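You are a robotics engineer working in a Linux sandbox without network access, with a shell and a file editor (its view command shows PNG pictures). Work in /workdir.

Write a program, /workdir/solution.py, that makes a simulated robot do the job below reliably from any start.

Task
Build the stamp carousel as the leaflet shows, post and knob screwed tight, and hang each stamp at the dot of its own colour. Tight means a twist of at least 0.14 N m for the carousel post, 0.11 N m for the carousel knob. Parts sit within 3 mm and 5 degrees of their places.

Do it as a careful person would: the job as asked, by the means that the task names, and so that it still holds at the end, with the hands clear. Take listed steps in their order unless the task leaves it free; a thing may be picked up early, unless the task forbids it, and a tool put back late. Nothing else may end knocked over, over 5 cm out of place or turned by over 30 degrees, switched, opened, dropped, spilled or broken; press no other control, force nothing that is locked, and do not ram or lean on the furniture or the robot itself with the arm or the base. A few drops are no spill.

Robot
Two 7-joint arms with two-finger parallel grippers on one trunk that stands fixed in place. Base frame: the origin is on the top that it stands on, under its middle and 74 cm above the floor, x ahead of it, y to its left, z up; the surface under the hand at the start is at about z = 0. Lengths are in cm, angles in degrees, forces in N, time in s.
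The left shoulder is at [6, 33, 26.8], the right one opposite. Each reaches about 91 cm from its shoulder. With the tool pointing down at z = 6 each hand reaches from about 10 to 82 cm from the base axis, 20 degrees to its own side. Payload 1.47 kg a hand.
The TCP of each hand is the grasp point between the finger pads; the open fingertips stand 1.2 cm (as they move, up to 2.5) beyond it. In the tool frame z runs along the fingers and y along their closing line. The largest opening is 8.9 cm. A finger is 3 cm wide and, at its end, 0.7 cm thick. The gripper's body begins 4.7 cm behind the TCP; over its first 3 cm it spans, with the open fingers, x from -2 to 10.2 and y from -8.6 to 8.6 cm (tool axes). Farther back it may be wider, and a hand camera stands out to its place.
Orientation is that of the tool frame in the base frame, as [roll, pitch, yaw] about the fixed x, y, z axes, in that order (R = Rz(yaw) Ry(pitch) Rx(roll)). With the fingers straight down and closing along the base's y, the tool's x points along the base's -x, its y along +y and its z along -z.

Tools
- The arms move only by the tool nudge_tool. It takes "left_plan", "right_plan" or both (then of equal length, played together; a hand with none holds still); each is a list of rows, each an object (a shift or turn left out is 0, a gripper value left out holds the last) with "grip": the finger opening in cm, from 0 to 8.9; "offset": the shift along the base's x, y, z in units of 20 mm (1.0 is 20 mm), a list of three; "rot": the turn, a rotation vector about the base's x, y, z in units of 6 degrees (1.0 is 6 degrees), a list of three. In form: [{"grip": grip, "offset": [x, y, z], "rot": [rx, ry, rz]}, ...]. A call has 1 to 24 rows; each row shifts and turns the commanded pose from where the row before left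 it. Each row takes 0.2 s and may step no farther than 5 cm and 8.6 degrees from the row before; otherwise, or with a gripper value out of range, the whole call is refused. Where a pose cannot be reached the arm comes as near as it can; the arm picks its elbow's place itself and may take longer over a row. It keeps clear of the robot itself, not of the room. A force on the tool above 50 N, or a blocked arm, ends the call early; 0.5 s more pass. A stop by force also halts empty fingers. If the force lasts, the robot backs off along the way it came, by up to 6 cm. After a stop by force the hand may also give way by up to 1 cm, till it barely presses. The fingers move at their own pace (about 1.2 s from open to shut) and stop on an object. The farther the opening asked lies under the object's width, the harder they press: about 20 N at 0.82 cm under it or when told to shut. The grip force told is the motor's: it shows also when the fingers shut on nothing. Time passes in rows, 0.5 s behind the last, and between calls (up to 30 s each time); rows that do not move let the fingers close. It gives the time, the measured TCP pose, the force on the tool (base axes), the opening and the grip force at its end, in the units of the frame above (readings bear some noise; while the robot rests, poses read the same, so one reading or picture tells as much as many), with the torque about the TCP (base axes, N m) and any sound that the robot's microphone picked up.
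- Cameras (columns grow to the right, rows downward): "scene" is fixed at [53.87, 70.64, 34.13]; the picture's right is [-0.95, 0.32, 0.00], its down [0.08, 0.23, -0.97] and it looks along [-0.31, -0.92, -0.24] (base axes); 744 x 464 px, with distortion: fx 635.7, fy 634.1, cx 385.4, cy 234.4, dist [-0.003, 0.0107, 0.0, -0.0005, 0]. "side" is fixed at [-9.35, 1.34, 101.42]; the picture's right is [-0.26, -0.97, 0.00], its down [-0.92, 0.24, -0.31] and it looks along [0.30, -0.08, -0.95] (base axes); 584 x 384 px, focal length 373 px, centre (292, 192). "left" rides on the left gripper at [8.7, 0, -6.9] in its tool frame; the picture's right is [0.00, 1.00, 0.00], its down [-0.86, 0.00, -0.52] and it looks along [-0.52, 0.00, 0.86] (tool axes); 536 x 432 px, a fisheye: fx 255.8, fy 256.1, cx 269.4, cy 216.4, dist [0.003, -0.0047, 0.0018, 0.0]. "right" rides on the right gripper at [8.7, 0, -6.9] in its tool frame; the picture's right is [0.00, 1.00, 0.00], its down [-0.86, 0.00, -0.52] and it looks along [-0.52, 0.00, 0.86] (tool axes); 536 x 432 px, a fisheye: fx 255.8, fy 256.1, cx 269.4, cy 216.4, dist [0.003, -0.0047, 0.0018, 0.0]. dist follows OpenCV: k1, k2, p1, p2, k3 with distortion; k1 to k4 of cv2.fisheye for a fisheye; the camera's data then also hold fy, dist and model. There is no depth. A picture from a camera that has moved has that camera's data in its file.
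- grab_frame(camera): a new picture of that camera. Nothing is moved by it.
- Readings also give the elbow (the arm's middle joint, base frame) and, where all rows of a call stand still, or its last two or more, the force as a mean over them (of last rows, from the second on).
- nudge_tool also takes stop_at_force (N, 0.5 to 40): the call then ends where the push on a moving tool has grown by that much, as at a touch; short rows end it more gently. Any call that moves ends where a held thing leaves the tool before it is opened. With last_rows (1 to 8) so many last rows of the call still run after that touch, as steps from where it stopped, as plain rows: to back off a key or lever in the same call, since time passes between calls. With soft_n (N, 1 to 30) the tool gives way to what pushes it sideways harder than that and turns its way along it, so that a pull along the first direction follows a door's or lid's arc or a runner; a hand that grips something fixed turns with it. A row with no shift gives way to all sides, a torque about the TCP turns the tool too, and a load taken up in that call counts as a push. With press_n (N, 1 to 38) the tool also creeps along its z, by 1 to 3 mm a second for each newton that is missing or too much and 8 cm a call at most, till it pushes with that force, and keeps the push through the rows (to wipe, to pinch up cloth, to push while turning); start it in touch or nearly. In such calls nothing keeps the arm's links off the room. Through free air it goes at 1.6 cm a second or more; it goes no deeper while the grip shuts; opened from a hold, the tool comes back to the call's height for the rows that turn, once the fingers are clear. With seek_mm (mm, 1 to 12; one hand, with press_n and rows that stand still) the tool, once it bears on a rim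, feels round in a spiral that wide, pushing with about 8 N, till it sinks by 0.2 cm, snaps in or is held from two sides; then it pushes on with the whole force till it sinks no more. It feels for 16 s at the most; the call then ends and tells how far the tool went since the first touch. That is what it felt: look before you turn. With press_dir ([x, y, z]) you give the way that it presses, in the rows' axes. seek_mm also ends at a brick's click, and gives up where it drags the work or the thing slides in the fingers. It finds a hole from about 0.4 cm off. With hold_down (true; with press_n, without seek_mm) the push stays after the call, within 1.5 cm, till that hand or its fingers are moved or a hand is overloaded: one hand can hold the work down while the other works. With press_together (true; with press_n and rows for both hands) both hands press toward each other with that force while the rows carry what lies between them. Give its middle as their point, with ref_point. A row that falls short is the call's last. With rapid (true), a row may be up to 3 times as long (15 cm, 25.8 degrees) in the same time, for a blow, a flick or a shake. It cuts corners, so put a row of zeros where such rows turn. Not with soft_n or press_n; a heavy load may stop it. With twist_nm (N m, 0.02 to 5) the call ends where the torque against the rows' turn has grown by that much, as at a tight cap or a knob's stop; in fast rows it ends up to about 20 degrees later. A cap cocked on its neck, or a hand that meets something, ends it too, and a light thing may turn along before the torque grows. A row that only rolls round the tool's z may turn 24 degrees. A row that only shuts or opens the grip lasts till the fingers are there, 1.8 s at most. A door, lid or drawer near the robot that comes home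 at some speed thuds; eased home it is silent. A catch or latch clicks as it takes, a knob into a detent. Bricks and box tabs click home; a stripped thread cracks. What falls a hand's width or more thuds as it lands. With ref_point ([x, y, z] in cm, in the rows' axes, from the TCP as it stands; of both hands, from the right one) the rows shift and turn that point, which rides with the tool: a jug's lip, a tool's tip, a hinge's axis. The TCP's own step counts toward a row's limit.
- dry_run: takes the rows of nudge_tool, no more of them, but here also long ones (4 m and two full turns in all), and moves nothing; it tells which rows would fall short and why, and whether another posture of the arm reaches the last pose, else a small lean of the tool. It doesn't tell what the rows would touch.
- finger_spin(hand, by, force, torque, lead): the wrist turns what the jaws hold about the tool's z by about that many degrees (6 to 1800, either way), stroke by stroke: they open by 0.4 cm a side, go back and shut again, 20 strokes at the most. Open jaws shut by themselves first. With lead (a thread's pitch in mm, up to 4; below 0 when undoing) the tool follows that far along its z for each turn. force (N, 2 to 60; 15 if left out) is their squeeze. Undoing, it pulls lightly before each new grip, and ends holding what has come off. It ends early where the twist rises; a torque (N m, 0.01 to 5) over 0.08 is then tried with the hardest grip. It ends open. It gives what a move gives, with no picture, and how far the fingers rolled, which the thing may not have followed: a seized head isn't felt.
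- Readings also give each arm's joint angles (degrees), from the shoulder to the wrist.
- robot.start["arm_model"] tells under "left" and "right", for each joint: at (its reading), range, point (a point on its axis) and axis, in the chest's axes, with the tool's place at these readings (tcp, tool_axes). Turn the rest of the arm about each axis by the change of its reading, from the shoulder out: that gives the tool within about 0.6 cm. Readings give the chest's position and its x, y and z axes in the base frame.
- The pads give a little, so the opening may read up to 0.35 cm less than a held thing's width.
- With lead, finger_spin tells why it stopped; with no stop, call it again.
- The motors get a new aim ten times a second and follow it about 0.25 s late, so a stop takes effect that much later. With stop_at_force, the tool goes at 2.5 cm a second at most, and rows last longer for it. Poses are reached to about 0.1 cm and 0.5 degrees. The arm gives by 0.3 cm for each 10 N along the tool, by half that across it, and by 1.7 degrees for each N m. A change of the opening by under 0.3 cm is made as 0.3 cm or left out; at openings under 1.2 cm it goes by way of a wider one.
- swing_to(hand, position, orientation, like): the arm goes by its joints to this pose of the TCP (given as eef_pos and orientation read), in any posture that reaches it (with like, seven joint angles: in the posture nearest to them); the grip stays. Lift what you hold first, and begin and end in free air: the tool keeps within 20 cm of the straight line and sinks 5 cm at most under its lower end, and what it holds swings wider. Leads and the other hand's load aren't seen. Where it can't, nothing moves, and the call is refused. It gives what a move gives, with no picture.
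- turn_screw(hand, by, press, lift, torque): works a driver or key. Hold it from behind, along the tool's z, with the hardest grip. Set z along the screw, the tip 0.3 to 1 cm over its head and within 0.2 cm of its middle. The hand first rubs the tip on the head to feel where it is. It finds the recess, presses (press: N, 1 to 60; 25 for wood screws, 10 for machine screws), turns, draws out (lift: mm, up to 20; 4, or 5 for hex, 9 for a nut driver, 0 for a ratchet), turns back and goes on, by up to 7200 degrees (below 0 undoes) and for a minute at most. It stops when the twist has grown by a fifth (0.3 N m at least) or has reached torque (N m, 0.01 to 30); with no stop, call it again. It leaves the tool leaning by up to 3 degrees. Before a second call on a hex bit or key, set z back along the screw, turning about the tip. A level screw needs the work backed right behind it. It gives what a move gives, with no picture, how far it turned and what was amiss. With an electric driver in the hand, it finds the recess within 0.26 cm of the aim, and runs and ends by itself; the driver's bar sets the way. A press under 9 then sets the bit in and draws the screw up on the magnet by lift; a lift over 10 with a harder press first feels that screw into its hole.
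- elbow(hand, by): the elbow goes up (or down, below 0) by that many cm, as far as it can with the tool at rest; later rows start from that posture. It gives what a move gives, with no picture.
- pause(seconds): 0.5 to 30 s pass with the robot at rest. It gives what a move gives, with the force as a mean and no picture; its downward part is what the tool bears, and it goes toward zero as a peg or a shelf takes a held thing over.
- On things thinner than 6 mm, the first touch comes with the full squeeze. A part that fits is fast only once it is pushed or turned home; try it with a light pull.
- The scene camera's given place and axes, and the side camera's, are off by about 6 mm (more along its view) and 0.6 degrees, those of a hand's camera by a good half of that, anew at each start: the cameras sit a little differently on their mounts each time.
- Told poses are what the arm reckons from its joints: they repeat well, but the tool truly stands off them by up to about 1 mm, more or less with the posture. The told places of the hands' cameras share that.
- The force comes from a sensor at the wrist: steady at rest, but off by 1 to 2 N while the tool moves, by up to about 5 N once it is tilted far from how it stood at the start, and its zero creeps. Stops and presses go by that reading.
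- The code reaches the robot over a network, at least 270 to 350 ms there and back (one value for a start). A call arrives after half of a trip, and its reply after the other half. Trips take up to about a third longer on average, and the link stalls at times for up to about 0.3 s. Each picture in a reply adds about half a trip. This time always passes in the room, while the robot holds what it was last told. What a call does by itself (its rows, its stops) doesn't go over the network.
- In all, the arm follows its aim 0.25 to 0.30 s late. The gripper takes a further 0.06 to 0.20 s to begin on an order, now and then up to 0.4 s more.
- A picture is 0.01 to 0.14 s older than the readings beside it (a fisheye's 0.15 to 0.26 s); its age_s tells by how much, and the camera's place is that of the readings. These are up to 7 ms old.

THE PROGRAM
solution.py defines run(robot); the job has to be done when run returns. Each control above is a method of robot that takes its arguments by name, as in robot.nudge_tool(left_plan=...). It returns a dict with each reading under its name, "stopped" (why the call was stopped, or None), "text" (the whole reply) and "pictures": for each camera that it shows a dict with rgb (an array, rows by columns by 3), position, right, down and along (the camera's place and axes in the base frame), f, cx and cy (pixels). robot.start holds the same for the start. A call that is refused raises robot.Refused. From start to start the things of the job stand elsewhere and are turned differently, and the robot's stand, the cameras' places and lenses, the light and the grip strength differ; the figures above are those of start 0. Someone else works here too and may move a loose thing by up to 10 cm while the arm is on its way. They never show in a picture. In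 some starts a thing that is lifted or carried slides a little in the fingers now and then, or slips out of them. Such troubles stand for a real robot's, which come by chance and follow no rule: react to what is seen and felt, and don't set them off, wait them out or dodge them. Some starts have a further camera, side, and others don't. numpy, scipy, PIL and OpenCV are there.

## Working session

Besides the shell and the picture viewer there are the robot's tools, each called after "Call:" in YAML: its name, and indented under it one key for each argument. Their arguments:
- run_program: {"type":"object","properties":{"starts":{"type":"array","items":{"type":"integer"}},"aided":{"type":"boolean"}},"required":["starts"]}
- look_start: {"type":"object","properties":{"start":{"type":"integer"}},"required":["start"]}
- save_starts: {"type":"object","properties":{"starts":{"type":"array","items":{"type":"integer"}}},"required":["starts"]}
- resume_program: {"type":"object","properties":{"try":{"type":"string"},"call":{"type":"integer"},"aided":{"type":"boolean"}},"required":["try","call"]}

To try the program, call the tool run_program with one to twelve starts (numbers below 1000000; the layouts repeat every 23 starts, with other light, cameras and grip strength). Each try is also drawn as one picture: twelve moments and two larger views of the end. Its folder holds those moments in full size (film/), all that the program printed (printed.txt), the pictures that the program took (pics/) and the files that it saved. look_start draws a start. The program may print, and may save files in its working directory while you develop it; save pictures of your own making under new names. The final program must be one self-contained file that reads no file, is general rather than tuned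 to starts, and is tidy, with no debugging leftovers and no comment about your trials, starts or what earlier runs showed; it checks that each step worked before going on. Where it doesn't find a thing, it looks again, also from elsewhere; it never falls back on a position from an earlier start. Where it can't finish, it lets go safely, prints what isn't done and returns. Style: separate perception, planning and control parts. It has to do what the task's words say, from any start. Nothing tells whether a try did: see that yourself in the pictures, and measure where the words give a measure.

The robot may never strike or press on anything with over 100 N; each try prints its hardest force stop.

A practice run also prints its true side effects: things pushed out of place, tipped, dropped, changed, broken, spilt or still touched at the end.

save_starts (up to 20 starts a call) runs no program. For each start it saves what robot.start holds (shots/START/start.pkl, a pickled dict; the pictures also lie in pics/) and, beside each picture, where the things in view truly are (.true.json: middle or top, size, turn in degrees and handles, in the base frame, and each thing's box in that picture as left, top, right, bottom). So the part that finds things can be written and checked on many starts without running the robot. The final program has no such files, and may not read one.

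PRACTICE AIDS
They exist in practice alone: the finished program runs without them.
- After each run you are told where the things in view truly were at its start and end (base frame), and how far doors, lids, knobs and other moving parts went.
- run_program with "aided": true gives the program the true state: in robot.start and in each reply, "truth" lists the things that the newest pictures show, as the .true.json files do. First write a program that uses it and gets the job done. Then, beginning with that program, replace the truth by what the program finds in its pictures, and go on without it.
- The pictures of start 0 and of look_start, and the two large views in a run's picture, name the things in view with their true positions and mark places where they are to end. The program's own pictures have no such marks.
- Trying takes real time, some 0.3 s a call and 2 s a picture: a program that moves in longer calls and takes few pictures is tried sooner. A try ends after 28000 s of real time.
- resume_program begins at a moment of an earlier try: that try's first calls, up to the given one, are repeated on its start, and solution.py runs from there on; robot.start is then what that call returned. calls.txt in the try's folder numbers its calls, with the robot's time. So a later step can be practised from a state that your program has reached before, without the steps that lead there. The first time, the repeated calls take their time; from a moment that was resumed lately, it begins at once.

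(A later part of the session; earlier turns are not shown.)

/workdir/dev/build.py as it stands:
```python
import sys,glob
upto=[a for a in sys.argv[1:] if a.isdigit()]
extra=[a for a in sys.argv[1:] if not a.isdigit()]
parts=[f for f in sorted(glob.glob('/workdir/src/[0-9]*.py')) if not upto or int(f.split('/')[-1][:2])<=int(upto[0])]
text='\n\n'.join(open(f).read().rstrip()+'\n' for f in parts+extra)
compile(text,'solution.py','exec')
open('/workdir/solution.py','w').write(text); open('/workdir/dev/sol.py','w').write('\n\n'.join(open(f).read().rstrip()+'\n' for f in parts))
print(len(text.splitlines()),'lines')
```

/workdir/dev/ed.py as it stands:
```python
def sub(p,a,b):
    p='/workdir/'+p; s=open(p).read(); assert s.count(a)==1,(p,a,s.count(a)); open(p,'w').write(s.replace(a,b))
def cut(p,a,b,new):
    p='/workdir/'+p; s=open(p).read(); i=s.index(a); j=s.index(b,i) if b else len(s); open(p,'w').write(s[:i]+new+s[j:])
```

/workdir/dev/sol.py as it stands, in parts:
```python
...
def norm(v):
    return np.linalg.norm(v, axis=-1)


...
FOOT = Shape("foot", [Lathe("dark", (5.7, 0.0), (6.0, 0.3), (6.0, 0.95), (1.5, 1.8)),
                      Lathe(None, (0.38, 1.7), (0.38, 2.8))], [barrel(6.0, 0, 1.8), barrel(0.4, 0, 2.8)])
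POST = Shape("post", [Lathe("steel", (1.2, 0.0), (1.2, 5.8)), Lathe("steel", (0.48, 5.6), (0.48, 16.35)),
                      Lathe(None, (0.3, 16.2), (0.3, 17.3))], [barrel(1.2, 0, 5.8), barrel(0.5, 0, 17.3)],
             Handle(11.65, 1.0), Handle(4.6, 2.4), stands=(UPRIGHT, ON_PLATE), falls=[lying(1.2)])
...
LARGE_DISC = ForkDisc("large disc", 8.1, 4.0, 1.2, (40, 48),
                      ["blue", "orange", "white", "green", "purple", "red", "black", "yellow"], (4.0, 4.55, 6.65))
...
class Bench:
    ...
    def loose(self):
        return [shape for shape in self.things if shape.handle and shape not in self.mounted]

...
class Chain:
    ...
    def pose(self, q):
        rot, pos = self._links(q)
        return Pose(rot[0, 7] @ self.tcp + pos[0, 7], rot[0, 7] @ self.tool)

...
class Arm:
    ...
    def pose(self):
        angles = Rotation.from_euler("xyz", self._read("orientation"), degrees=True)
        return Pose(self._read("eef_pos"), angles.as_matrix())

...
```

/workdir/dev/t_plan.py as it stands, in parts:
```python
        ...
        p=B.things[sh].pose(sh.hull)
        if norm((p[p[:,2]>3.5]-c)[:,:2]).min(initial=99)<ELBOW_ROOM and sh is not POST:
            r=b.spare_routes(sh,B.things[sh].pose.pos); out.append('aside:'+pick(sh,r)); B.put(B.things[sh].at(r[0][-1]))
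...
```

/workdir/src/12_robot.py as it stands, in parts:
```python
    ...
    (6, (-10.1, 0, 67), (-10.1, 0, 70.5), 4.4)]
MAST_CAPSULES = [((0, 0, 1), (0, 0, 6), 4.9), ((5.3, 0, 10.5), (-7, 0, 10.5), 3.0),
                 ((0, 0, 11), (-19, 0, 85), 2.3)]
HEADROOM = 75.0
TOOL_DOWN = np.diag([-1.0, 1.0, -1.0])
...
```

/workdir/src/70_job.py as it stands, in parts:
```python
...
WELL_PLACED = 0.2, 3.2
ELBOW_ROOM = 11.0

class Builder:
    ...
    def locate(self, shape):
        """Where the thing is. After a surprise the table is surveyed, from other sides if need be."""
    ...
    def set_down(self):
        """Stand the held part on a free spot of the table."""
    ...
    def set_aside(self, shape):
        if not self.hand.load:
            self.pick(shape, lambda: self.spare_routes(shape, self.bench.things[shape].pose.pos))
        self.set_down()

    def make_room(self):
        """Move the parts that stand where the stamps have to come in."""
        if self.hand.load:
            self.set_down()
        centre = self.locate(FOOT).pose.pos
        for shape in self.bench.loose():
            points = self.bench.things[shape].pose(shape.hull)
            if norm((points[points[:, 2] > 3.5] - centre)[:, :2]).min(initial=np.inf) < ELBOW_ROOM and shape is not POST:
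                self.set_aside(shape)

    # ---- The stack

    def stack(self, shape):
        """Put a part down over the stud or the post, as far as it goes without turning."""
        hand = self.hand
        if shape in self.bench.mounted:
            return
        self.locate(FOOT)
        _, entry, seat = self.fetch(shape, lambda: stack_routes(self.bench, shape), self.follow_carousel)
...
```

View /workdir/v/a.png

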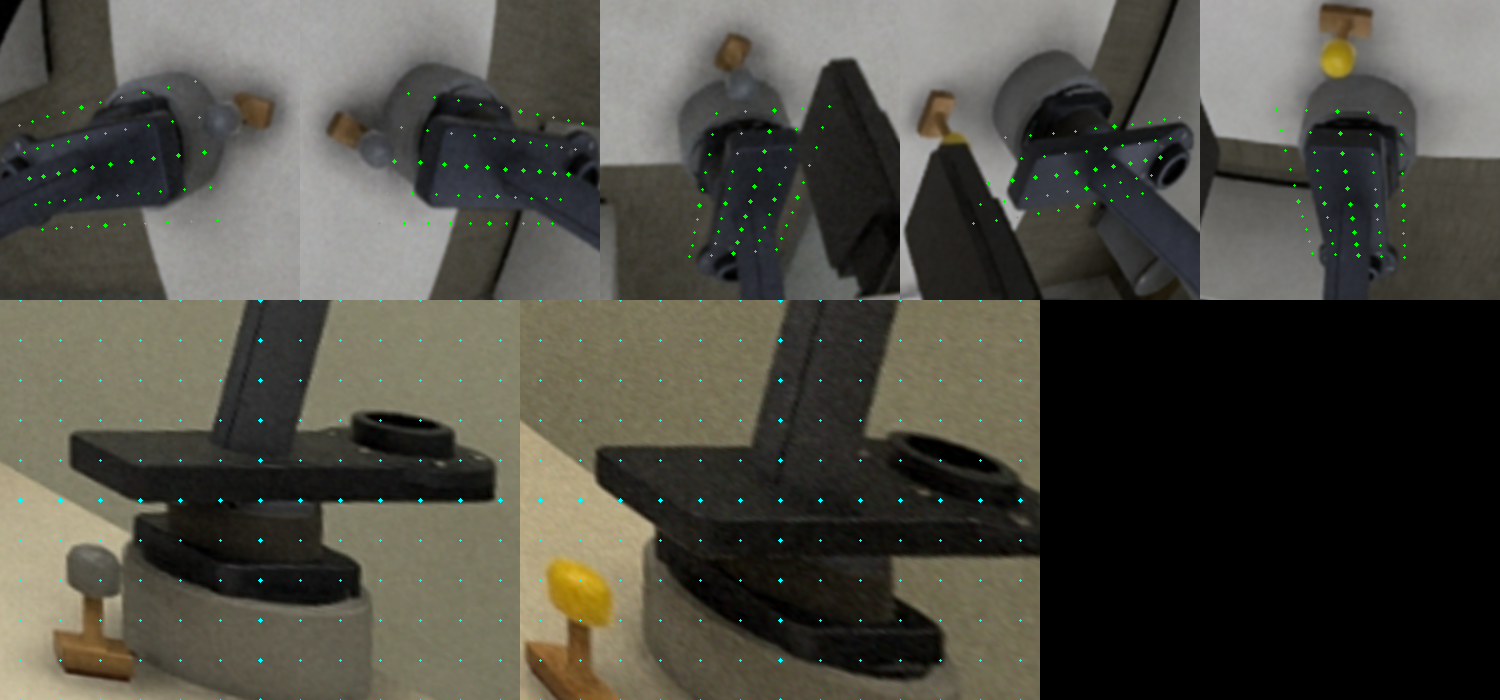

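```bash
cd /workdir/dev && python3 - <<'E'
from ed import *
cut('src/12_robot.py','MAST_CAPSULES =','HEADROOM','''MAST_CAPSULES = [((0, 0, 1), (0, 0, 4.5), 5.0), ((0, 0, 11), (-19, 0, 85), 2.3),
                 *(((5.2, y, 10.4), (-8, y, 10.4), 1.5) for y in (-2, 0, 2))]
''')
sub('src/70_job.py','ELBOW_ROOM = 11.0','ELBOW_ROOM = 12.5')
cut('src/70_job.py','        """Move the parts that stand where','    # ---- The stack','''        """Move the parts that stand where the carousel and the hand will need the room."""
        if self.hand.load:
            self.set_down()
        centre = self.locate(FOOT).pose.pos
        for shape in self.bench.loose():
            if shape not in (POST, LARGE_DISC) and norm((self.locate(shape).middle - centre)[:2]) < ELBOW_ROOM:
                self.set_aside(shape)

''')
sub('dev/t_plan.py',"if norm((p[p[:,2]>3.5]-c)[:,:2]).min(initial=99)<ELBOW_ROOM and sh is not POST:","if norm((B.things[sh].middle-c)[:2])<ELBOW_ROOM and sh is not POST:")
E
cd .. && python3 dev/build.py dev/rec.py && cd dev && (python3 t_plan.py 0 7 > /tmp/a.txt 2>&1 & python3 t_plan.py 7 13 > /tmp/b.txt 2>&1; wait; cat /tmp/a.txt /tmp/b.txt | tr '|' '\n' | grep -E "^[0-9]|NONE|None" | tr '\n' '|' | sed 's/|\([0-9]\)/\n\1/g')
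```

```text
2126 lines
0 13s aside:blu 0/0 2.5 | grey  NONE at [8. 1.] d34 wall 54 -> NEVER 
1 12s aside:gre 0/0 2.5 
2 12s aside:kno 180/0 1.8 
3 16s aside:blu 180/0 2.9 
4 17s aside:kno 165/0 5.9 
5 12s pos 180/0 1.1 
6 13s aside:tea 0/0 1.2 
7 15s aside:blu 180/0 2.7 
8 14s aside:spa -165/-20 5.1 
9 15s aside:spa 180/0 1.8 
11 16s aside:tea 0/0 4.2 
15 17s aside:blu 0/0 1.2 
18 15s aside:gre 180/0 1.5 |
```

Call:
run_program:
  starts: [2]

```text
start 2: the program ran to its end; ended at 660 s after 280 calls; force stops 0; side effects: none; picture: runs/020_start2/film.png
truly, at the start (base frame, cm): carousel foot middle [32.8, -4.4, 1.4], turned -90.0 degrees; spacer tube middle [14.2, -14.6, 3.1], turned 59.0 degrees; large fork disc middle [40.4, 12.7, 1.1], turned -93.0 degrees; black knob stamp middle [25.2, 15.8, 3.4], turned 174.0 degrees; yellow knob stamp middle [18.9, 18.3, 3.4], turned -107.0 degrees; blue knob stamp middle [27.5, -17.7, 3.4], turned 95.0 degrees; orange knob stamp middle [8.9, 10.4, 3.4], turned -27.0 degrees; white knob stamp middle [25.5, -36.7, 3.4], turned 162.0 degrees; green knob stamp middle [19.8, -11.9, 3.4], turned -61.0 degrees; purple knob stamp middle [6.4, -13.9, 3.4], turned -131.0 degrees; red knob stamp middle [25.3, 22.7, 3.4], turned -116.0 degrees; small fork disc middle [38.8, -21.9, 1.1], turned -92.0 degrees; pink knob stamp middle [18.7, -25.4, 3.1], turned -69.0 degrees; teal knob stamp middle [27.1, 9.6, 3.1], turned -121.0 degrees; brown knob stamp middle [33.9, -33.5, 3.1], turned -78.0 degrees; grey knob stamp middle [5.2, 16.1, 3.1], turned -159.0 degrees
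truly, at the end (base frame, cm): carousel foot middle [32.8, -4.4, 1.4], turned -90.0 degrees; spacer tube middle [14.2, -14.6, 3.1], turned 59.0 degrees; large fork disc middle [32.8, -4.4, 8.7], turned -99.0 degrees; black knob stamp middle [26.4, -3.4, 6.7], turned -99.0 degrees; yellow knob stamp middle [18.9, 18.3, 3.4], turned -107.0 degrees; blue knob stamp middle [31.8, -10.7, 6.7], turned -8.0 degrees; orange knob stamp middle [36.7, -9.8, 6.7], turned 36.0 degrees; white knob stamp middle [39.2, -5.4, 6.7], turned 83.0 degrees; green knob stamp middle [19.8, -11.9, 3.4], turned -61.0 degrees; purple knob stamp middle [33.8, 2.0, 6.7], turned 171.0 degrees; red knob stamp middle [25.3, 22.7, 3.4], turned -116.0 degrees; small fork disc middle [38.8, -21.9, 1.1], turned -92.0 degrees; pink knob stamp middle [18.7, -25.4, 3.1], turned -69.0 degrees; teal knob stamp middle [27.1, 9.6, 3.1], turned -121.0 degrees; brown knob stamp middle [33.9, -33.5, 3.1], turned -78.0 degrees; grey knob stamp middle [5.2, 16.1, 3.1], turned -159.0 degrees
Trying to make room round the foot: something near the free spot has moved.
Trying to hang the orange stamp: the carousel is no longer in its place.
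Trying to hang the orange stamp: the carousel is no longer in its place.
Trying to hang the orange stamp: the carousel is no longer in its place.
Trying to hang the orange stamp: the carousel is no longer in its place.
Trying to hang the orange stamp: the carousel is no longer in its place.
Trying to hang the orange stamp: the carousel is no longer in its place.
Stopping: could not hang the orange stamp.
Not done: small disc not in place, green stamp not in place, red stamp not in place, yellow stamp not in place, teal stamp not in place, brown stamp not in place, grey stamp not in place, pink stamp not in place, spacer not in place, knob not in place, knob not tight.
cpu 63 s, calls 280
```

```bash
cd /workdir && ls src dev runs | head -100 && wc -l src/* && cat runs/020_start2/trace.txt | cut -c1-220 | head -330
```

```text
dev:
am.py
build.py
cal.pkl
cal0.pkl
cal1.py
cam.py
carve.py
ctl.py
e.py
ed.py
exp1.py
feas.py
kin.py
kin0.py
map.py
mont.py
ovl.py
pv.py
rec.py
sheet.py
sheet2.py
sol.py
t.py
t_cal.py
t_col.py
t_find.py
t_plan.py
t_wall.py
truths.txt

runs:
003_start0
004_start0
005_start0
006_start0
007_start0
008_start0
009_start0
010_start0
011_start0
012_start0
013_start0
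014_start0
015_start0
016_start0
017_start0
018_start15
018_start18
019_start0
019_start1
019_start11
019_start2
019_start3
019_start4
019_start5
019_start6
019_start7
019_start8
019_start9
020_start2

src:
00_head.py
08_solids.py
10_kit.py
12_robot.py
20_camera.py
22_room.py
24_fit.py
26_calib.py
28_find.py
30_bench.py
50_kin.py
52_world.py
54_grasp.py
60_arm.py
62_hand.py
70_job.py
  102 src/00_head.py
  124 src/08_solids.py
  161 src/10_kit.py
   65 src/12_robot.py
   83 src/20_camera.py
   78 src/22_room.py
  114 src/24_fit.py
   23 src/26_calib.py
  186 src/28_find.py
  117 src/30_bench.py
   82 src/50_kin.py
  196 src/52_world.py
  130 src/54_grasp.py
  131 src/60_arm.py
   90 src/62_hand.py
  342 src/70_job.py
 2024 total
[0] ===== clear the view cpu 1 clock 0.0
[3] ===== make room round the foot cpu 1 clock 1.2
[30] stock: missing [] lying [] changed [] leaflet 50.5
[35] refit knob True d [-0.01  0.03  0.  ] yaw 0.0 tilt 0.0 sup 0.87 paint 1.08 lab 0.00
[35] take knob [23.26 -2.2   0.  ] y-0.0 t0.0 side 165 lean 0
[42] inhand knob d [ 0.18  0.03 -0.17] [-0.02 -1.55 -0.  ] sup 0.76
[42] PRINT Trying to make room round the foot: something near the free spot has moved.
[45] inhand knob d [ 0.05  0.04 -0.01] [-0.02 -0.67 -0.  ] sup 0.78
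[48] inhand knob d [ 0.01 -0.02 -0.02] [ 0.   -0.12 -0.  ] sup 0.81
[51] inhand knob d [-0.   -0.01  0.  ] [-0.   -0.64 -0.  ] sup 0.85
[54] inhand knob d [ 0.02 -0.01  0.  ] [ 0.04 -0.22  0.  ] sup 0.77
[57] inhand knob d [-0.01  0.03  0.01] [0.   0.27 0.  ] sup 0.85
[60] inhand knob d [0.02 0.01 0.02] [0.  0.1 0. ] sup 0.85
[63] inhand knob d [ 0.02  0.04 -0.08] [-0.03 -0.58 -0.  ] sup 0.65
[66] inhand knob d [ 0.    0.03 -0.04] [-0.03 -0.7   0.  ] sup 0.63
[69] inhand knob d [ 0.01 -0.02 -0.04] [-0.03 -0.22 -0.  ] sup 0.68
[69] stock: missing ['knob'] lying [] changed [] leaflet 50.5
[73] inhand knob d [ 0.   -0.02  0.01] [-0.04 -0.55 -0.  ] sup 0.68
[75]   ~ nudge_tool  es on the row's line, as far along as the tool got heard None [18.37, 7.06, 3.5] [0.1, 0.0, 0.5] {'clock': 174.2, "right joints allow a turn about the tool's z of": [280.0, -120.0]}
[75] release knob off [-0.   -0.01  0.43] F [0.1 0.  0.5]
[76] ===== put the post on cpu 44 clock 175.7
[82] refit post True d [0.02 0.01 0.  ] yaw 0.0 tilt 0.0 sup 0.52 paint 1.01 lab 0.00
[82] take post [45.56 -5.09  1.2 ] y-0.0 t0.0 side 180 lean 0
[89] inhand post d [ 0.08  0.04 -0.28] [-0.22  0.27 -0.  ] sup 0.60
[89] refit foot True d [ 0.01  0.01 -0.  ] yaw 0.0 tilt 0.0 sup 0.93 paint 1.08 lab 0.00
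[91]   ~ nudge_tool  es on the row's line, as far along as the tool got heard None [32.81, -4.4, 15.73] [-0.4, 0.1, 0.4] {'clock': 204.8, "right joints allow a turn about the tool's z of": [350.0, -40.0]}
[91] lower 0.81 xy [-0.08  0.07] F [-0.4  0.1  0.4] M [-0.03  0.06  0.02]
[91] release post off [-0.08  0.07  0.81] F [-0.4  0.1  0.4]
[92] ===== screw the post tight cpu 45 clock 206.3
[93]   ~ finger_spin   heard None [32.83, -4.39, 15.44] [0.2, 0.0, 0.3] {'clock': 258.8, 'fingers rolled': 900.0, 'strokes': 6}
[94]   ~ finger_spin   heard None [32.81, -4.45, 15.18] [0.4, 0.3, 0.3] {'clock': 328.6, 'fingers rolled': 757.0, 'strokes': 9}
[100] refit foot True d [-0.07 -0.03 -0.  ] yaw 0.0 tilt 0.0 sup 0.78 paint 1.08 lab 0.00
[104]   wrench M [ 0.19 -0.14 -0.06] F [ 0.  -1.   0.7]
[105]   wrench M [ 0.15 -0.1  -0.02] F [-0.1 -0.8  1.1]
[106]   wrench M [ 0.12 -0.18  0.  ] F [-0.6 -1.4  1.1]
[107]   wrench M [ 0.21 -0.09 -0.02] F [-1.9 -1.4  1.5]
[108]   wrench M [ 0.19 -0.03  0.05] F [-2.3  0.2  1.4]
[109] ===== put the large disc on cpu 46 clock 352.7
[116] refit large disc True d [-0.04  0.01  0.  ] yaw -0.1 tilt 0.0 sup 0.55 paint 1.03 lab 0.00
[116] take large disc [40.36 12.71  0.  ] y-93.2 t0.0 side 60 lean 40
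[124] inhand large disc d [ 0.05  0.12 -0.01] [-5.1   0.05  5.75] sup 0.65
[124] refit foot True d [ 0.05 -0.02  0.  ] yaw 0.0 tilt 0.0 sup 0.98 paint 1.08 lab 0.00
[129]   ~ nudge_tool  es on the row's line, as far along as the tool got heard None [32.42, -4.18, 11.01] [0.2, 0.3, 0.3] {'clock': 397.4, "right joints allow a turn about the tool's z of": [40.0, -310.0]}
[129] lower 0.07 xy [ 0.   -0.02] F [0.2 0.3 0.3] M [-0.06  0.05 -0.09]
[129] release large disc off [ 0.   -0.02  0.07] F [0.2 0.3 0.3]
[130] ===== hang the blue stamp cpu 47 clock 398.8
[136] refit blue stamp True d [-0.02 -0.01  0.  ] yaw -0.7 tilt 0.0 sup 0.68 paint 1.03 lab 0.33
[139] refit blue stamp True d [-0.07  0.02  0.  ] yaw -0.0 tilt 0.0 sup 0.55 paint 1.08 lab 0.66
[139] take blue stamp [ 27.39 -17.69   0.  ] y4.6 t0.0 side 15 lean 0
[147] inhand blue stamp d [ 0.33 -0.01 -0.36] [ 0.31 -2.17 -0.79] sup 0.72
[147] refit large disc True d [0.02 0.06 0.1 ] yaw 0.3 tilt 0.2 sup 0.72 paint 1.01 lab 0.00
[150]   ~ nudge_tool  es on the row's line, as far along as the tool got heard None [31.65, -10.52, 11.28] [-0.3, 0.0, 0.5] {'clock': 439.3, "right joints allow a turn about the tool's z of": [90.0, -300.0]}
[150] release blue stamp off [-0.03 -0.04  0.75] F [-0.3  0.   0.5]
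[154] refit large disc True d [-0.06  0.04 -0.02] yaw 0.1 tilt 0.2 sup 0.69 paint 0.99 lab 0.00
[154] mounted blue stamp True rel [-0.15 -0.1   0.04] [ 0.83 -0.61  3.48] sup 0.72 paint 0.91
[157] refit large disc True d [ 0.05 -0.02 -0.  ] yaw 0.0 tilt 0.2 sup 0.71 paint 0.81 lab 0.00
[157] mounted blue stamp True rel [-0.09 -0.1   0.1 ] [0.56 0.33 3.64] sup 0.72 paint 0.97
[157] take blue stamp [ 31.68 -10.72   3.41] y-95.9 t0.8 side 15 lean 0
[163] inhand blue stamp d [ 0.18  0.04 -0.17] [-0.26 -1.63 -0.2 ] sup 0.71
[163] refit large disc True d [-0.04 -0.03  0.04] yaw 0.0 tilt 0.1 sup 0.76 paint 0.93 lab 0.00
[165] release blue stamp off [ 0.02 -0.07  0.02] F [0.1 0.1 1.8]
[169] refit large disc True d [ 0.02  0.05 -0.03] yaw 0.1 tilt 0.3 sup 0.68 paint 0.92 lab 0.00
[169] mounted blue stamp True rel [-0.07 -0.01  0.15] [0.44 0.6  0.59] sup 0.76 paint 0.90
[169] ===== hang the purple stamp cpu 50 clock 464.9
[175] refit purple stamp True d [ 0.09 -0.05 -0.  ] yaw 0.1 tilt 0.0 sup 0.60 paint 1.06 lab 1.01
[175] take purple stamp [  6.53 -13.94   0.  ] y138.9 t0.0 side 0 lean 0
[185] inhand purple stamp d [ 0.27  0.02 -0.14] [-0.09 -1.53  0.02] sup 0.69
[185] refit large disc True d [ 0.03 -0.09 -0.05] yaw 0.1 tilt 0.1 sup 0.72 paint 0.93 lab 0.00
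[188] release purple stamp off [-0.03 -0.01  0.11] F [-0.2 -0.4  0.9]
[192] refit large disc True d [ 0.02 -0.02  0.02] yaw -0.1 tilt 0.1 sup 0.63 paint 1.01 lab 0.00
[192] mounted purple stamp True rel [-0.03  0.04  0.06] [-0.36  0.91  0.32] sup 0.71 paint 1.07
[192] ===== hang the white stamp cpu 53 clock 510.9
[196] refit white stamp True d [-0.04 -0.09 -0.  ] yaw -0.9 tilt 0.0 sup 0.52 paint 0.99 lab 3.36
[196] take white stamp [ 25.47 -36.82   0.  ] y70.4 t0.0 side -15 lean -20
[204] inhand white stamp d [ 0.17  0.04 -0.25] [ 0.01 -1.72 -0.24] sup 0.68
[204] refit large disc True d [-0.13  0.04  0.07] yaw 0.3 tilt 1.2 sup 0.58 paint 1.02 lab 0.00
[207] release white stamp off [ 0.01  0.03 -0.03] F [-0.9 -0.6  0.6]
[211] refit large disc True d [ 0.05  0.01 -0.08] yaw 0.8 tilt 0.2 sup 0.58 paint 1.01 lab 0.00
[211] mounted white stamp True rel [ 0.11 -0.01  0.19] [ 0.    0.96 -1.43] sup 0.69 paint 0.88
[214] refit large disc True d [-0.06  0.01 -0.01] yaw -0.1 tilt 1.3 sup 0.63 paint 1.03 lab 0.00
[214] mounted white stamp True rel [0.13 0.01 0.05] [-0.24  2.21 -0.59] sup 0.63 paint 0.89
[214] take white stamp [39.31 -5.35  3.5 ] y-9.1 t1.0 side 0 lean 0
[220] inhand white stamp d [0.04 0.02 0.08] [-0.26 -0.64 -0.42] sup 0.73
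[220] refit large disc True d [ 0.12 -0.02 -0.01] yaw 0.0 tilt 0.2 sup 0.74 paint 1.01 lab 0.00
[222] release white stamp off [-0.03  0.04 -0.  ] F [0.  0.3 1.1]
[226] refit large disc True d [-0.1  -0.01 -0.01] yaw -0.5 tilt 0.3 sup 0.64 paint 1.02 lab 0.00
[226] mounted white stamp True rel [0.03 0.   0.13] [0.11 1.33 1.95] sup 0.67 paint 0.94
[226] ===== hang the black stamp cpu 56 clock 567.5
[230] refit black stamp True d [-0.02 -0.1   0.  ] yaw 0.0 tilt 0.0 sup 0.72 paint 1.08 lab 1.25
[230] take black stamp [25.19 15.65  0.  ] y84.0 t0.0 side -15 lean 0
[237] inhand black stamp d [ 0.17 -0.02 -0.14] [ 0.23 -1.02  0.22] sup 0.67
[237] refit large disc True d [0.18 0.04 0.05] yaw -0.2 tilt 0.8 sup 0.61 paint 1.04 lab 0.00
[240] release black stamp off [ 0.07 -0.06  0.01] F [ 0.1 -0.3  1.5]
[244] refit large disc True d [-0.03 -0.01  0.02] yaw 0.1 tilt 0.1 sup 0.67 paint 1.06 lab 0.00
[244] mounted black stamp True rel [-0.16  0.06  0.03] [-0.84 -0.8  -0.63] sup 0.70 paint 1.08
[244] ===== hang the orange stamp cpu 57 clock 600.1
[247] refit orange stamp True d [-0.03 -0.04  0.  ] yaw 0.9 tilt 0.0 sup 0.71 paint 0.87 lab 0.59
[251] refit orange stamp True d [-0.   -0.03  0.  ] yaw -0.4 tilt 0.0 sup 0.77 paint 0.97 lab 0.92
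[251] take orange stamp [ 8.89 10.31  0.  ] y-117.1 t0.0 side 165 lean 0
[259] inhand orange stamp d [ 0.16 -0.02 -0.15] [ 0.27 -1.52 -0.05] sup 0.72
[259] refit large disc True d [-0.06 -0.   -0.02] yaw 0.1 tilt 0.5 sup 0.68 paint 0.64 lab 0.00
[262] release orange stamp off [-0.02  0.    0.06] F [-0.2 -0.3  0.8]
[266] refit large disc False d [-0.01 -0.03 -0.06] yaw 10.0 tilt 0.0 sup 0.68 paint 0.36 lab 0.00
[266] PRINT Trying to hang the orange stamp: the carousel is no longer in its place.
[268] refit large disc False d [0. 0. 0.] yaw -15.0 tilt 0.0 sup 0.68 paint 0.42 lab 0.00
[268] PRINT Trying to hang the orange stamp: the carousel is no longer in its place.
[270] refit large disc False d [0. 0. 0.] yaw 15.0 tilt 0.0 sup 0.68 paint 0.36 lab 0.00
[270] PRINT Trying to hang the orange stamp: the carousel is no longer in its place.
[272] refit large disc False d [0. 0. 0.] yaw 0.0 tilt 0.0 sup 0.68 paint 0.36 lab 0.00
[272] PRINT Trying to hang the orange stamp: the carousel is no longer in its place.
[274] refit large disc False d [0. 0. 0.] yaw 0.0 tilt 0.0 sup 0.68 paint 0.36 lab 0.00
[274] PRINT Trying to hang the orange stamp: the carousel is no longer in its place.
[276] refit large disc False d [0. 0. 0.] yaw 0.0 tilt 0.0 sup 0.68 paint 0.36 lab 0.00
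[276] PRINT Trying to hang the orange stamp: the carousel is no longer in its place.
[276] PRINT Stopping: could not hang the orange stamp.
[276] ===== take the hand away cpu 63 clock 653.9
[280] PRINT Not done: small disc not in place, green stamp not in place, red stamp not in place, yellow stamp not in place, teal stamp not in place, brown stamp not in place, grey stamp not in place, pink stamp not in pl
[280] PRINT cpu 63 s, calls 280
```

```bash
cd /workdir && cat src/70_job.py
```

```text
# =============================================================================
# The job
# =============================================================================

# Where the survey looks: x, distance from the wall, and the side that the camera is on.
SURVEY = [(28, 40, 90), (40, 40, 180), (36, 62, 180), (28, 60, -90), (16, 62, 0), (16, 40, 0),
          (18, 18, 20), (28, 18, 90), (40, 18, 160)]
STAMP_ORDER = {LARGE_DISC: (0, 4, 2, 6, 1, 5, 3, 7), SMALL_DISC: (0, 2, 1, 3)}
LEAD = {POST: 1.25, KNOB: 1.0}
TWIST = {POST: 0.21, KNOB: 0.16}
WELL_PLACED = 0.2, 3.2
ELBOW_ROOM = 12.5


class Builder:
    """Works through the leaflet with the right hand; the left one stays out of the way."""
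    ATTEMPTS = 6

    def __init__(self, robot):
        right, left = Arm(robot, "right"), Arm(robot, "left")
        self.bench = Bench(Room.around(right.spheres()))
        self.hand, self.idle = Hand(right, left, self.bench), Hand(left, right, self.bench)
        self.arm, self.tight, self.stale = right, set(), True

    # ---- The course of the job

    def build(self):
        self.attempt("clear the view", self.park_idle_hand)
        self.attempt("make room round the foot", self.make_room)
        self.fasten(POST)
        self.attempt("put the large disc on", self.stack, LARGE_DISC)
        self.fill(LARGE_DISC)
        self.attempt("put the spacer on", self.stack, SPACER)
        self.attempt("put the small disc on", self.stack, SMALL_DISC)
        self.fasten(KNOB)
        self.fill(SMALL_DISC)

    def attempt(self, what, step, *arguments):
        """Do a step, and after any trouble back out, take stock if need be, and try again."""
        for _ in range(self.ATTEMPTS):
            try:
                return step(*arguments)
            except Trouble as trouble:
                print(f"Trying to {what}: {trouble}.")
                self.stale |= isinstance(trouble, (Missing, Dropped))
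                if isinstance(trouble, Dropped):
                    self.hand.load = None
        raise Trouble(f"could not {what}")

    def fasten(self, shape):
        self.attempt(f"put the {shape.name} on", self.stack, shape)
        self.attempt(f"screw the {shape.name} tight", self.screw, shape)

    def fill(self, disc):
        """Hang the disc's stamps crosswise, so that it stays in balance."""
        for k in STAMP_ORDER[disc]:
            self.attempt(f"hang the {disc.stamps[k].name}", self.hang, disc.stamps[k])

    def undone(self):
        missing = [f"{shape.name} not in place" for shape in KIT if shape.handle and shape not in self.bench.mounted]
        return missing + [f"{shape.name} not tight" for shape in TWIST if shape not in self.tight]

    def finish(self):
        """Put down what the hand still holds, and take the hand away."""
        if self.hand.load:
            self.attempt("put a part down", self.set_down)
        self.attempt("take the hand away", self.hand.view, self.bench.room.walls[0].point + (0, 30, 0), 50, (180, 90))

    # ---- Looking

    def park_idle_hand(self):
        self.bench.note_wall([self.hand.look()])
        options = [(0.0, [Pose(np.array([x, 50.0, 36.0]), tool_rotation(side))], None)
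                   for x in (30, 36) for side in (180, 225, 135)]
        self.idle.go(self.idle.planner().choices(options, self.idle.arm.joints))

    def survey(self, distance, aside):
        pictures = []
        for x, from_wall, side in SURVEY:
            point = np.array([x, self.bench.room.walls[0].point[1] + from_wall, 0.0])
            try:
                pictures.append(self.hand.view(point, distance, [side + aside]))
            except NoWay:
                continue
            if not self.bench.calibrated and len(pictures) > 1:
                self.bench.note_wall(pictures)
        if len(pictures) < 3:
            raise NoWay("the camera can't be brought over the table")
        return pictures

    def locate(self, shape):
        """Where the thing is. After a surprise the table is surveyed, from other sides if need be."""
        pictures = []
        for distance, aside in ((38, 0), (32, 90), (30, -90)):
            if self.stale or shape not in self.bench.things or FOOT not in self.bench.things:
                pictures += self.survey(distance, aside)
                self.bench.take_stock(pictures, self.hand.load and self.hand.load.shape)
                self.stale = False
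        if shape not in self.bench.things or FOOT not in self.bench.things:
            raise Missing(f"the {(shape if shape not in self.bench.things else FOOT).name} is nowhere to be seen")
        return self.bench.things[shape]

    def read_label(self, stamp):
        """Look at a stamp's faces till it is plain which one has the label."""
        for distance in (20, 24, 17):
            thing = self.locate(stamp)
            if thing.label < 0.3:
                sides = thing.pose.yaw + np.array([0, 180]) if abs(thing.pose.rot[2, 0]) < 0.7 else range(0, 360, 90)
                if not self.bench.refit(stamp, [self.hand.view(thing.pose(UP), distance, sides, -10)]):
                    raise Missing(f"the {stamp.name} is no longer in its place")

    def follow_carousel(self, picture, disc=None):
        """Bring the carousel's pose up to date from a picture taken near it."""
        if not (self.bench.refit_disc(disc, [picture]) if disc else self.bench.refit(FOOT, [picture])):
            raise Missing("the carousel is no longer in its place")

    # ---- Carrying

    def reach_for(self, shape, plan):
        """Bring the open hand over the thing and check its place. Returns the thing and the grasp."""
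        for _ in range(3):
            fresh = self.stale
            before = self.locate(shape)
            self.hand.withdraw()
            choices = plan(before)
            grasp = self.hand.go(choices, choices[0][2].opening if choices else None)
            picture = self.hand.look()
            if shape in self.bench.mounted:
                self.follow_carousel(picture, DISC_OF.get(shape))
                there = shape not in DISC_OF or self.bench.refit_mounted(shape, [picture])
            else:
                there = self.bench.refit(shape, [picture])
            gone = [shape] if not there else [] if fresh else self.bench.gone(picture)
            if gone:
                raise Missing(f"the {gone[0].name} is no longer in its place")
            if pose_distance(before.pose, self.bench.things[shape].pose) < 1.2:
                return self.bench.things[shape], grasp
        raise Trouble(f"the {shape.name} does not stay in its place")

    def pick(self, shape, routes):
        """Take a part in a way that suits one of the routes that the function gives."""
        def plan(thing):
            planner = self.hand.planner(Grasp(UPRIGHT, shape.handle.width).opening, [shape])
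            return plan_pick(planner, thing, self.free(shape, routes()), self.arm.joints)

        if shape in DISC_OF:
            self.read_label(shape)
        thing, grasp = self.reach_for(shape, plan)
        self.hand.take(thing, grasp, lifted(thing))

    def free(self, shape, routes):
        obstacles = self.hand.obstacles([shape, FOOT, *self.bench.mounted])
        return [route for route in routes if route_is_free(route, shape, obstacles)]

    def carry(self, routes, follow):
        """Bring the held part to the start of a route and measure it there. Returns the route."""
        hand, shape = self.hand, self.hand.load.shape
        for _ in range(3):
            self.locate(FOOT)
            hand.withdraw()
            planner, options = hand.planner(self.arm.gap + 1.7), self.free(shape, routes())
            route = options[hand.go(plan_place(planner, shape, hand.load.pose, options, self.arm.joints))]
            start = self.arm.aim
            follow(hand.look())
            route = min(routes(), key=lambda other: pose_distance(other[-1], route[-1]))
            if pose_distance(tool_path(route, hand.load.pose, shape)[0], start) < 2.5:
                hand.way_out = [start]
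                return route
        raise Trouble(f"the {shape.name} or its place does not keep still")

    def fetch(self, shape, routes, follow):
        """Get the part to the start of a route, if need be by way of a new grip on the table."""
        if self.hand.load and self.hand.load.shape is not shape:
            self.set_down()
        try:
            if not self.hand.load:
                self.pick(shape, routes)
            return self.carry(routes, follow)
        except NoWay:
            self.set_aside(shape)
            self.make_room()
            raise

    def spare_routes(self, shape, near):
        return table_routes(free_spots(self.bench, self.hand.obstacles([shape]), near))

    def set_down(self):
        """Stand the held part on a free spot of the table."""
        def check(picture):
            if self.bench.gone(picture):
                raise Missing("something near the free spot has moved")

        routes = self.spare_routes(self.hand.load.shape, self.arm.pose.pos * (1, 1, 0))
        place = self.carry(lambda: routes, check)[-1]
        if self.hand.bring(place.shifted(UP), 0.5, 5.0):
            raise Missing("the free spot is taken")
        self.hand.bring(place.shifted(-0.2 * UP), 0.08, 2.5)
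        self.hand.release(self.hand.load.at(place))

    def set_aside(self, shape):
        if not self.hand.load:
            self.pick(shape, lambda: self.spare_routes(shape, self.bench.things[shape].pose.pos))
        self.set_down()

    def make_room(self):
        """Move the parts that stand where the carousel and the hand will need the room."""
        if self.hand.load:
            self.set_down()
        centre = self.locate(FOOT).pose.pos
        for shape in self.bench.loose():
            if shape not in (POST, LARGE_DISC) and norm((self.locate(shape).middle - centre)[:2]) < ELBOW_ROOM:
                self.set_aside(shape)

    # ---- The stack

    def stack(self, shape):
        """Put a part down over the stud or the post, as far as it goes without turning."""
        hand = self.hand
        if shape in self.bench.mounted:
            return
        self.locate(FOOT)
        _, entry, seat = self.fetch(shape, lambda: stack_routes(self.bench, shape), self.follow_carousel)
        self.arm.settle(entry @ hand.load.pose.inverse())
        hand.way_out.append(self.arm.aim)
        stop = SEAT[shape] + THREAD.get(shape, 0.0)
        for _ in range(3):
            if self.lower(stop) < stop + 0.25:
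                return hand.release(hand.load.at(seat), mounted=True)
            self.arm.seek(6.0)
        raise Trouble(f"the {shape.name} does not go down to its seat")

    def lower(self, stop):
        """Lower the held part till it bears, slowly at the tip and the end. Returns its height."""
        tip = TIP[self.hand.load.shape]
        for height, step in ((max(tip - 1.5, stop - 0.4), 0.12), (stop + 0.6, 0.4), (stop - 0.4, 0.1)):
            drop = (self.arm.aim @ self.hand.load.pose).pos[2] - height
            if drop > 0 and self.arm.move(self.arm.aim.shifted(-drop * UP), step, 4.0):
                break
        return self.hand.held().pose.pos[2]

    def screw(self, shape):
        """Spin a part down its thread from above; what the rod can't take of the twist goes in by the collar."""
        def from_above(thing):
            upright = [grasp for grasp in grasps(thing) if grasp.pose.tilt > 179]
            return self.plan_grip(thing, upright, lambda grip: [])

        if self.arm.aim.tilt < 177 or norm((self.arm.aim.pos - self.bench.seat(shape).pos)[:2]) > 0.25:
            thing, grasp = self.reach_for(shape, from_above)
            self.hand.close_on(thing, grasp)
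        for _ in range(5):
            seated, tight = self.arm.spin(900, LEAD[shape], TWIST[shape])
            self.hand.way_out = [self.arm.aim.shifted(9.0 * UP)]
            if seated:
                break
        else:
            raise Trouble(f"the {shape.name} turns without coming to its seat")
        if not (tight and shape is KNOB):
            self.wrench(shape, COLLAR if shape is POST else shape.handle)
        self.tight.add(shape)

    def plan_grip(self, thing, grasps_, onward):
        planner = self.hand.planner(grasps_[0].opening, [thing.shape])
        options = [(grasp.cost, path + onward(path[-1]), grasp) for grasp in grasps_ for path in [grasp.approach(thing)]]
        return planner.choices(options, self.arm.joints)

    def wrench(self, shape, handle):
        """Turn a part clockwise in small steps till the wrist feels the wanted twist."""
        def swept(grip, angle):
            return grip.turned(turn(UP, -angle), self.bench.seat(shape).pos)

        def twist():
            lever = (self.arm.pose.pos - self.bench.seat(shape).pos) / 100
            return (self.arm.moment - idle_moment + np.cross(lever, self.arm.force - idle_force))[2]

        def onward(grip):
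            return [swept(grip, 12), swept(grip, 24), swept(grip, 24).shifted(-7 * swept(grip, 24).axis)]

        for _ in range(4):
            thing, grasp = self.reach_for(shape, lambda thing: self.plan_grip(thing, grasps(thing, handle), onward))
            idle_moment, idle_force = self.arm.moment, self.arm.force
            self.hand.close_on(thing, grasp)
            for _ in range(12):
                self.arm.move(swept(self.arm.aim, 2.0))
                self.hand.way_out = [self.arm.aim.shifted(-7 * self.arm.aim.axis)]
                reached = twist() >= TWIST[shape]
                if reached:
                    break
            self.arm.open(grasp.opening)
            if reached:
                return
        raise Trouble(f"the {shape.name} does not take the twist")

    # ---- The stamps

    def hang(self, stamp):
        """Slide a stamp into the fork with its colour, then check and correct how it hangs."""
        disc = DISC_OF[stamp]
        if stamp not in self.bench.mounted:
            self.locate(FOOT)
            route = self.fetch(stamp, lambda: hanging_routes(self.bench, stamp),
                               lambda picture: self.follow_carousel(picture, disc))
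            self.slide(route)
        for _ in range(3):
            self.hand.withdraw()
            picture = self.hand.look()
            self.follow_carousel(picture, disc)
            if not self.bench.refit_mounted(stamp, [picture]):
                self.bench.forget(stamp)
                raise Missing(f"the {stamp.name} is not in its fork")
            if np.less(self.bench.error(stamp), WELL_PLACED).all():
                return
            self.straighten(stamp)

    def slide(self, route):
        """Take the held stamp along the route, feeling for anything in the way, and leave it at its end."""
        hand = self.hand
        for pose in route[1:]:
            if pose_distance(pose @ hand.load.pose.inverse(), self.arm.aim) > 0.05:
                hand.way_out.append(self.arm.aim)
                if hand.bring(pose, 0.4 if pose is not route[-1] else 0.2, 3.5) and pose is not route[-1]:
                    raise Trouble(f"the {hand.load.shape.name} met something on its way in")
        hand.release(hand.load.at(route[-1]), mounted=True)

    def straighten(self, stamp):
        """Lift a hanging stamp a little and set it right."""
        thing, grasp = self.reach_for(stamp, lambda thing: self.plan_grip(thing, grasps(thing), lambda grip: []))
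        self.hand.take(thing, grasp, UP)
        route = hanging_routes(self.bench, stamp)[0]
        self.hand.way_out = tool_path(route[:2], self.hand.load.pose, stamp)
        self.follow_carousel(self.hand.look(), DISC_OF[stamp])
        self.slide(hanging_routes(self.bench, stamp)[0][1:])


def run(robot):
    builder = Builder(robot)
    for part in (builder.build, builder.finish):
        try:
            part()
        except Trouble as trouble:
            print(f"Stopping: {trouble}.")
    undone = builder.undone()
    print("Not done: " + ", ".join(undone) + "." if undone else "The carousel is built and all stamps hang.")
```

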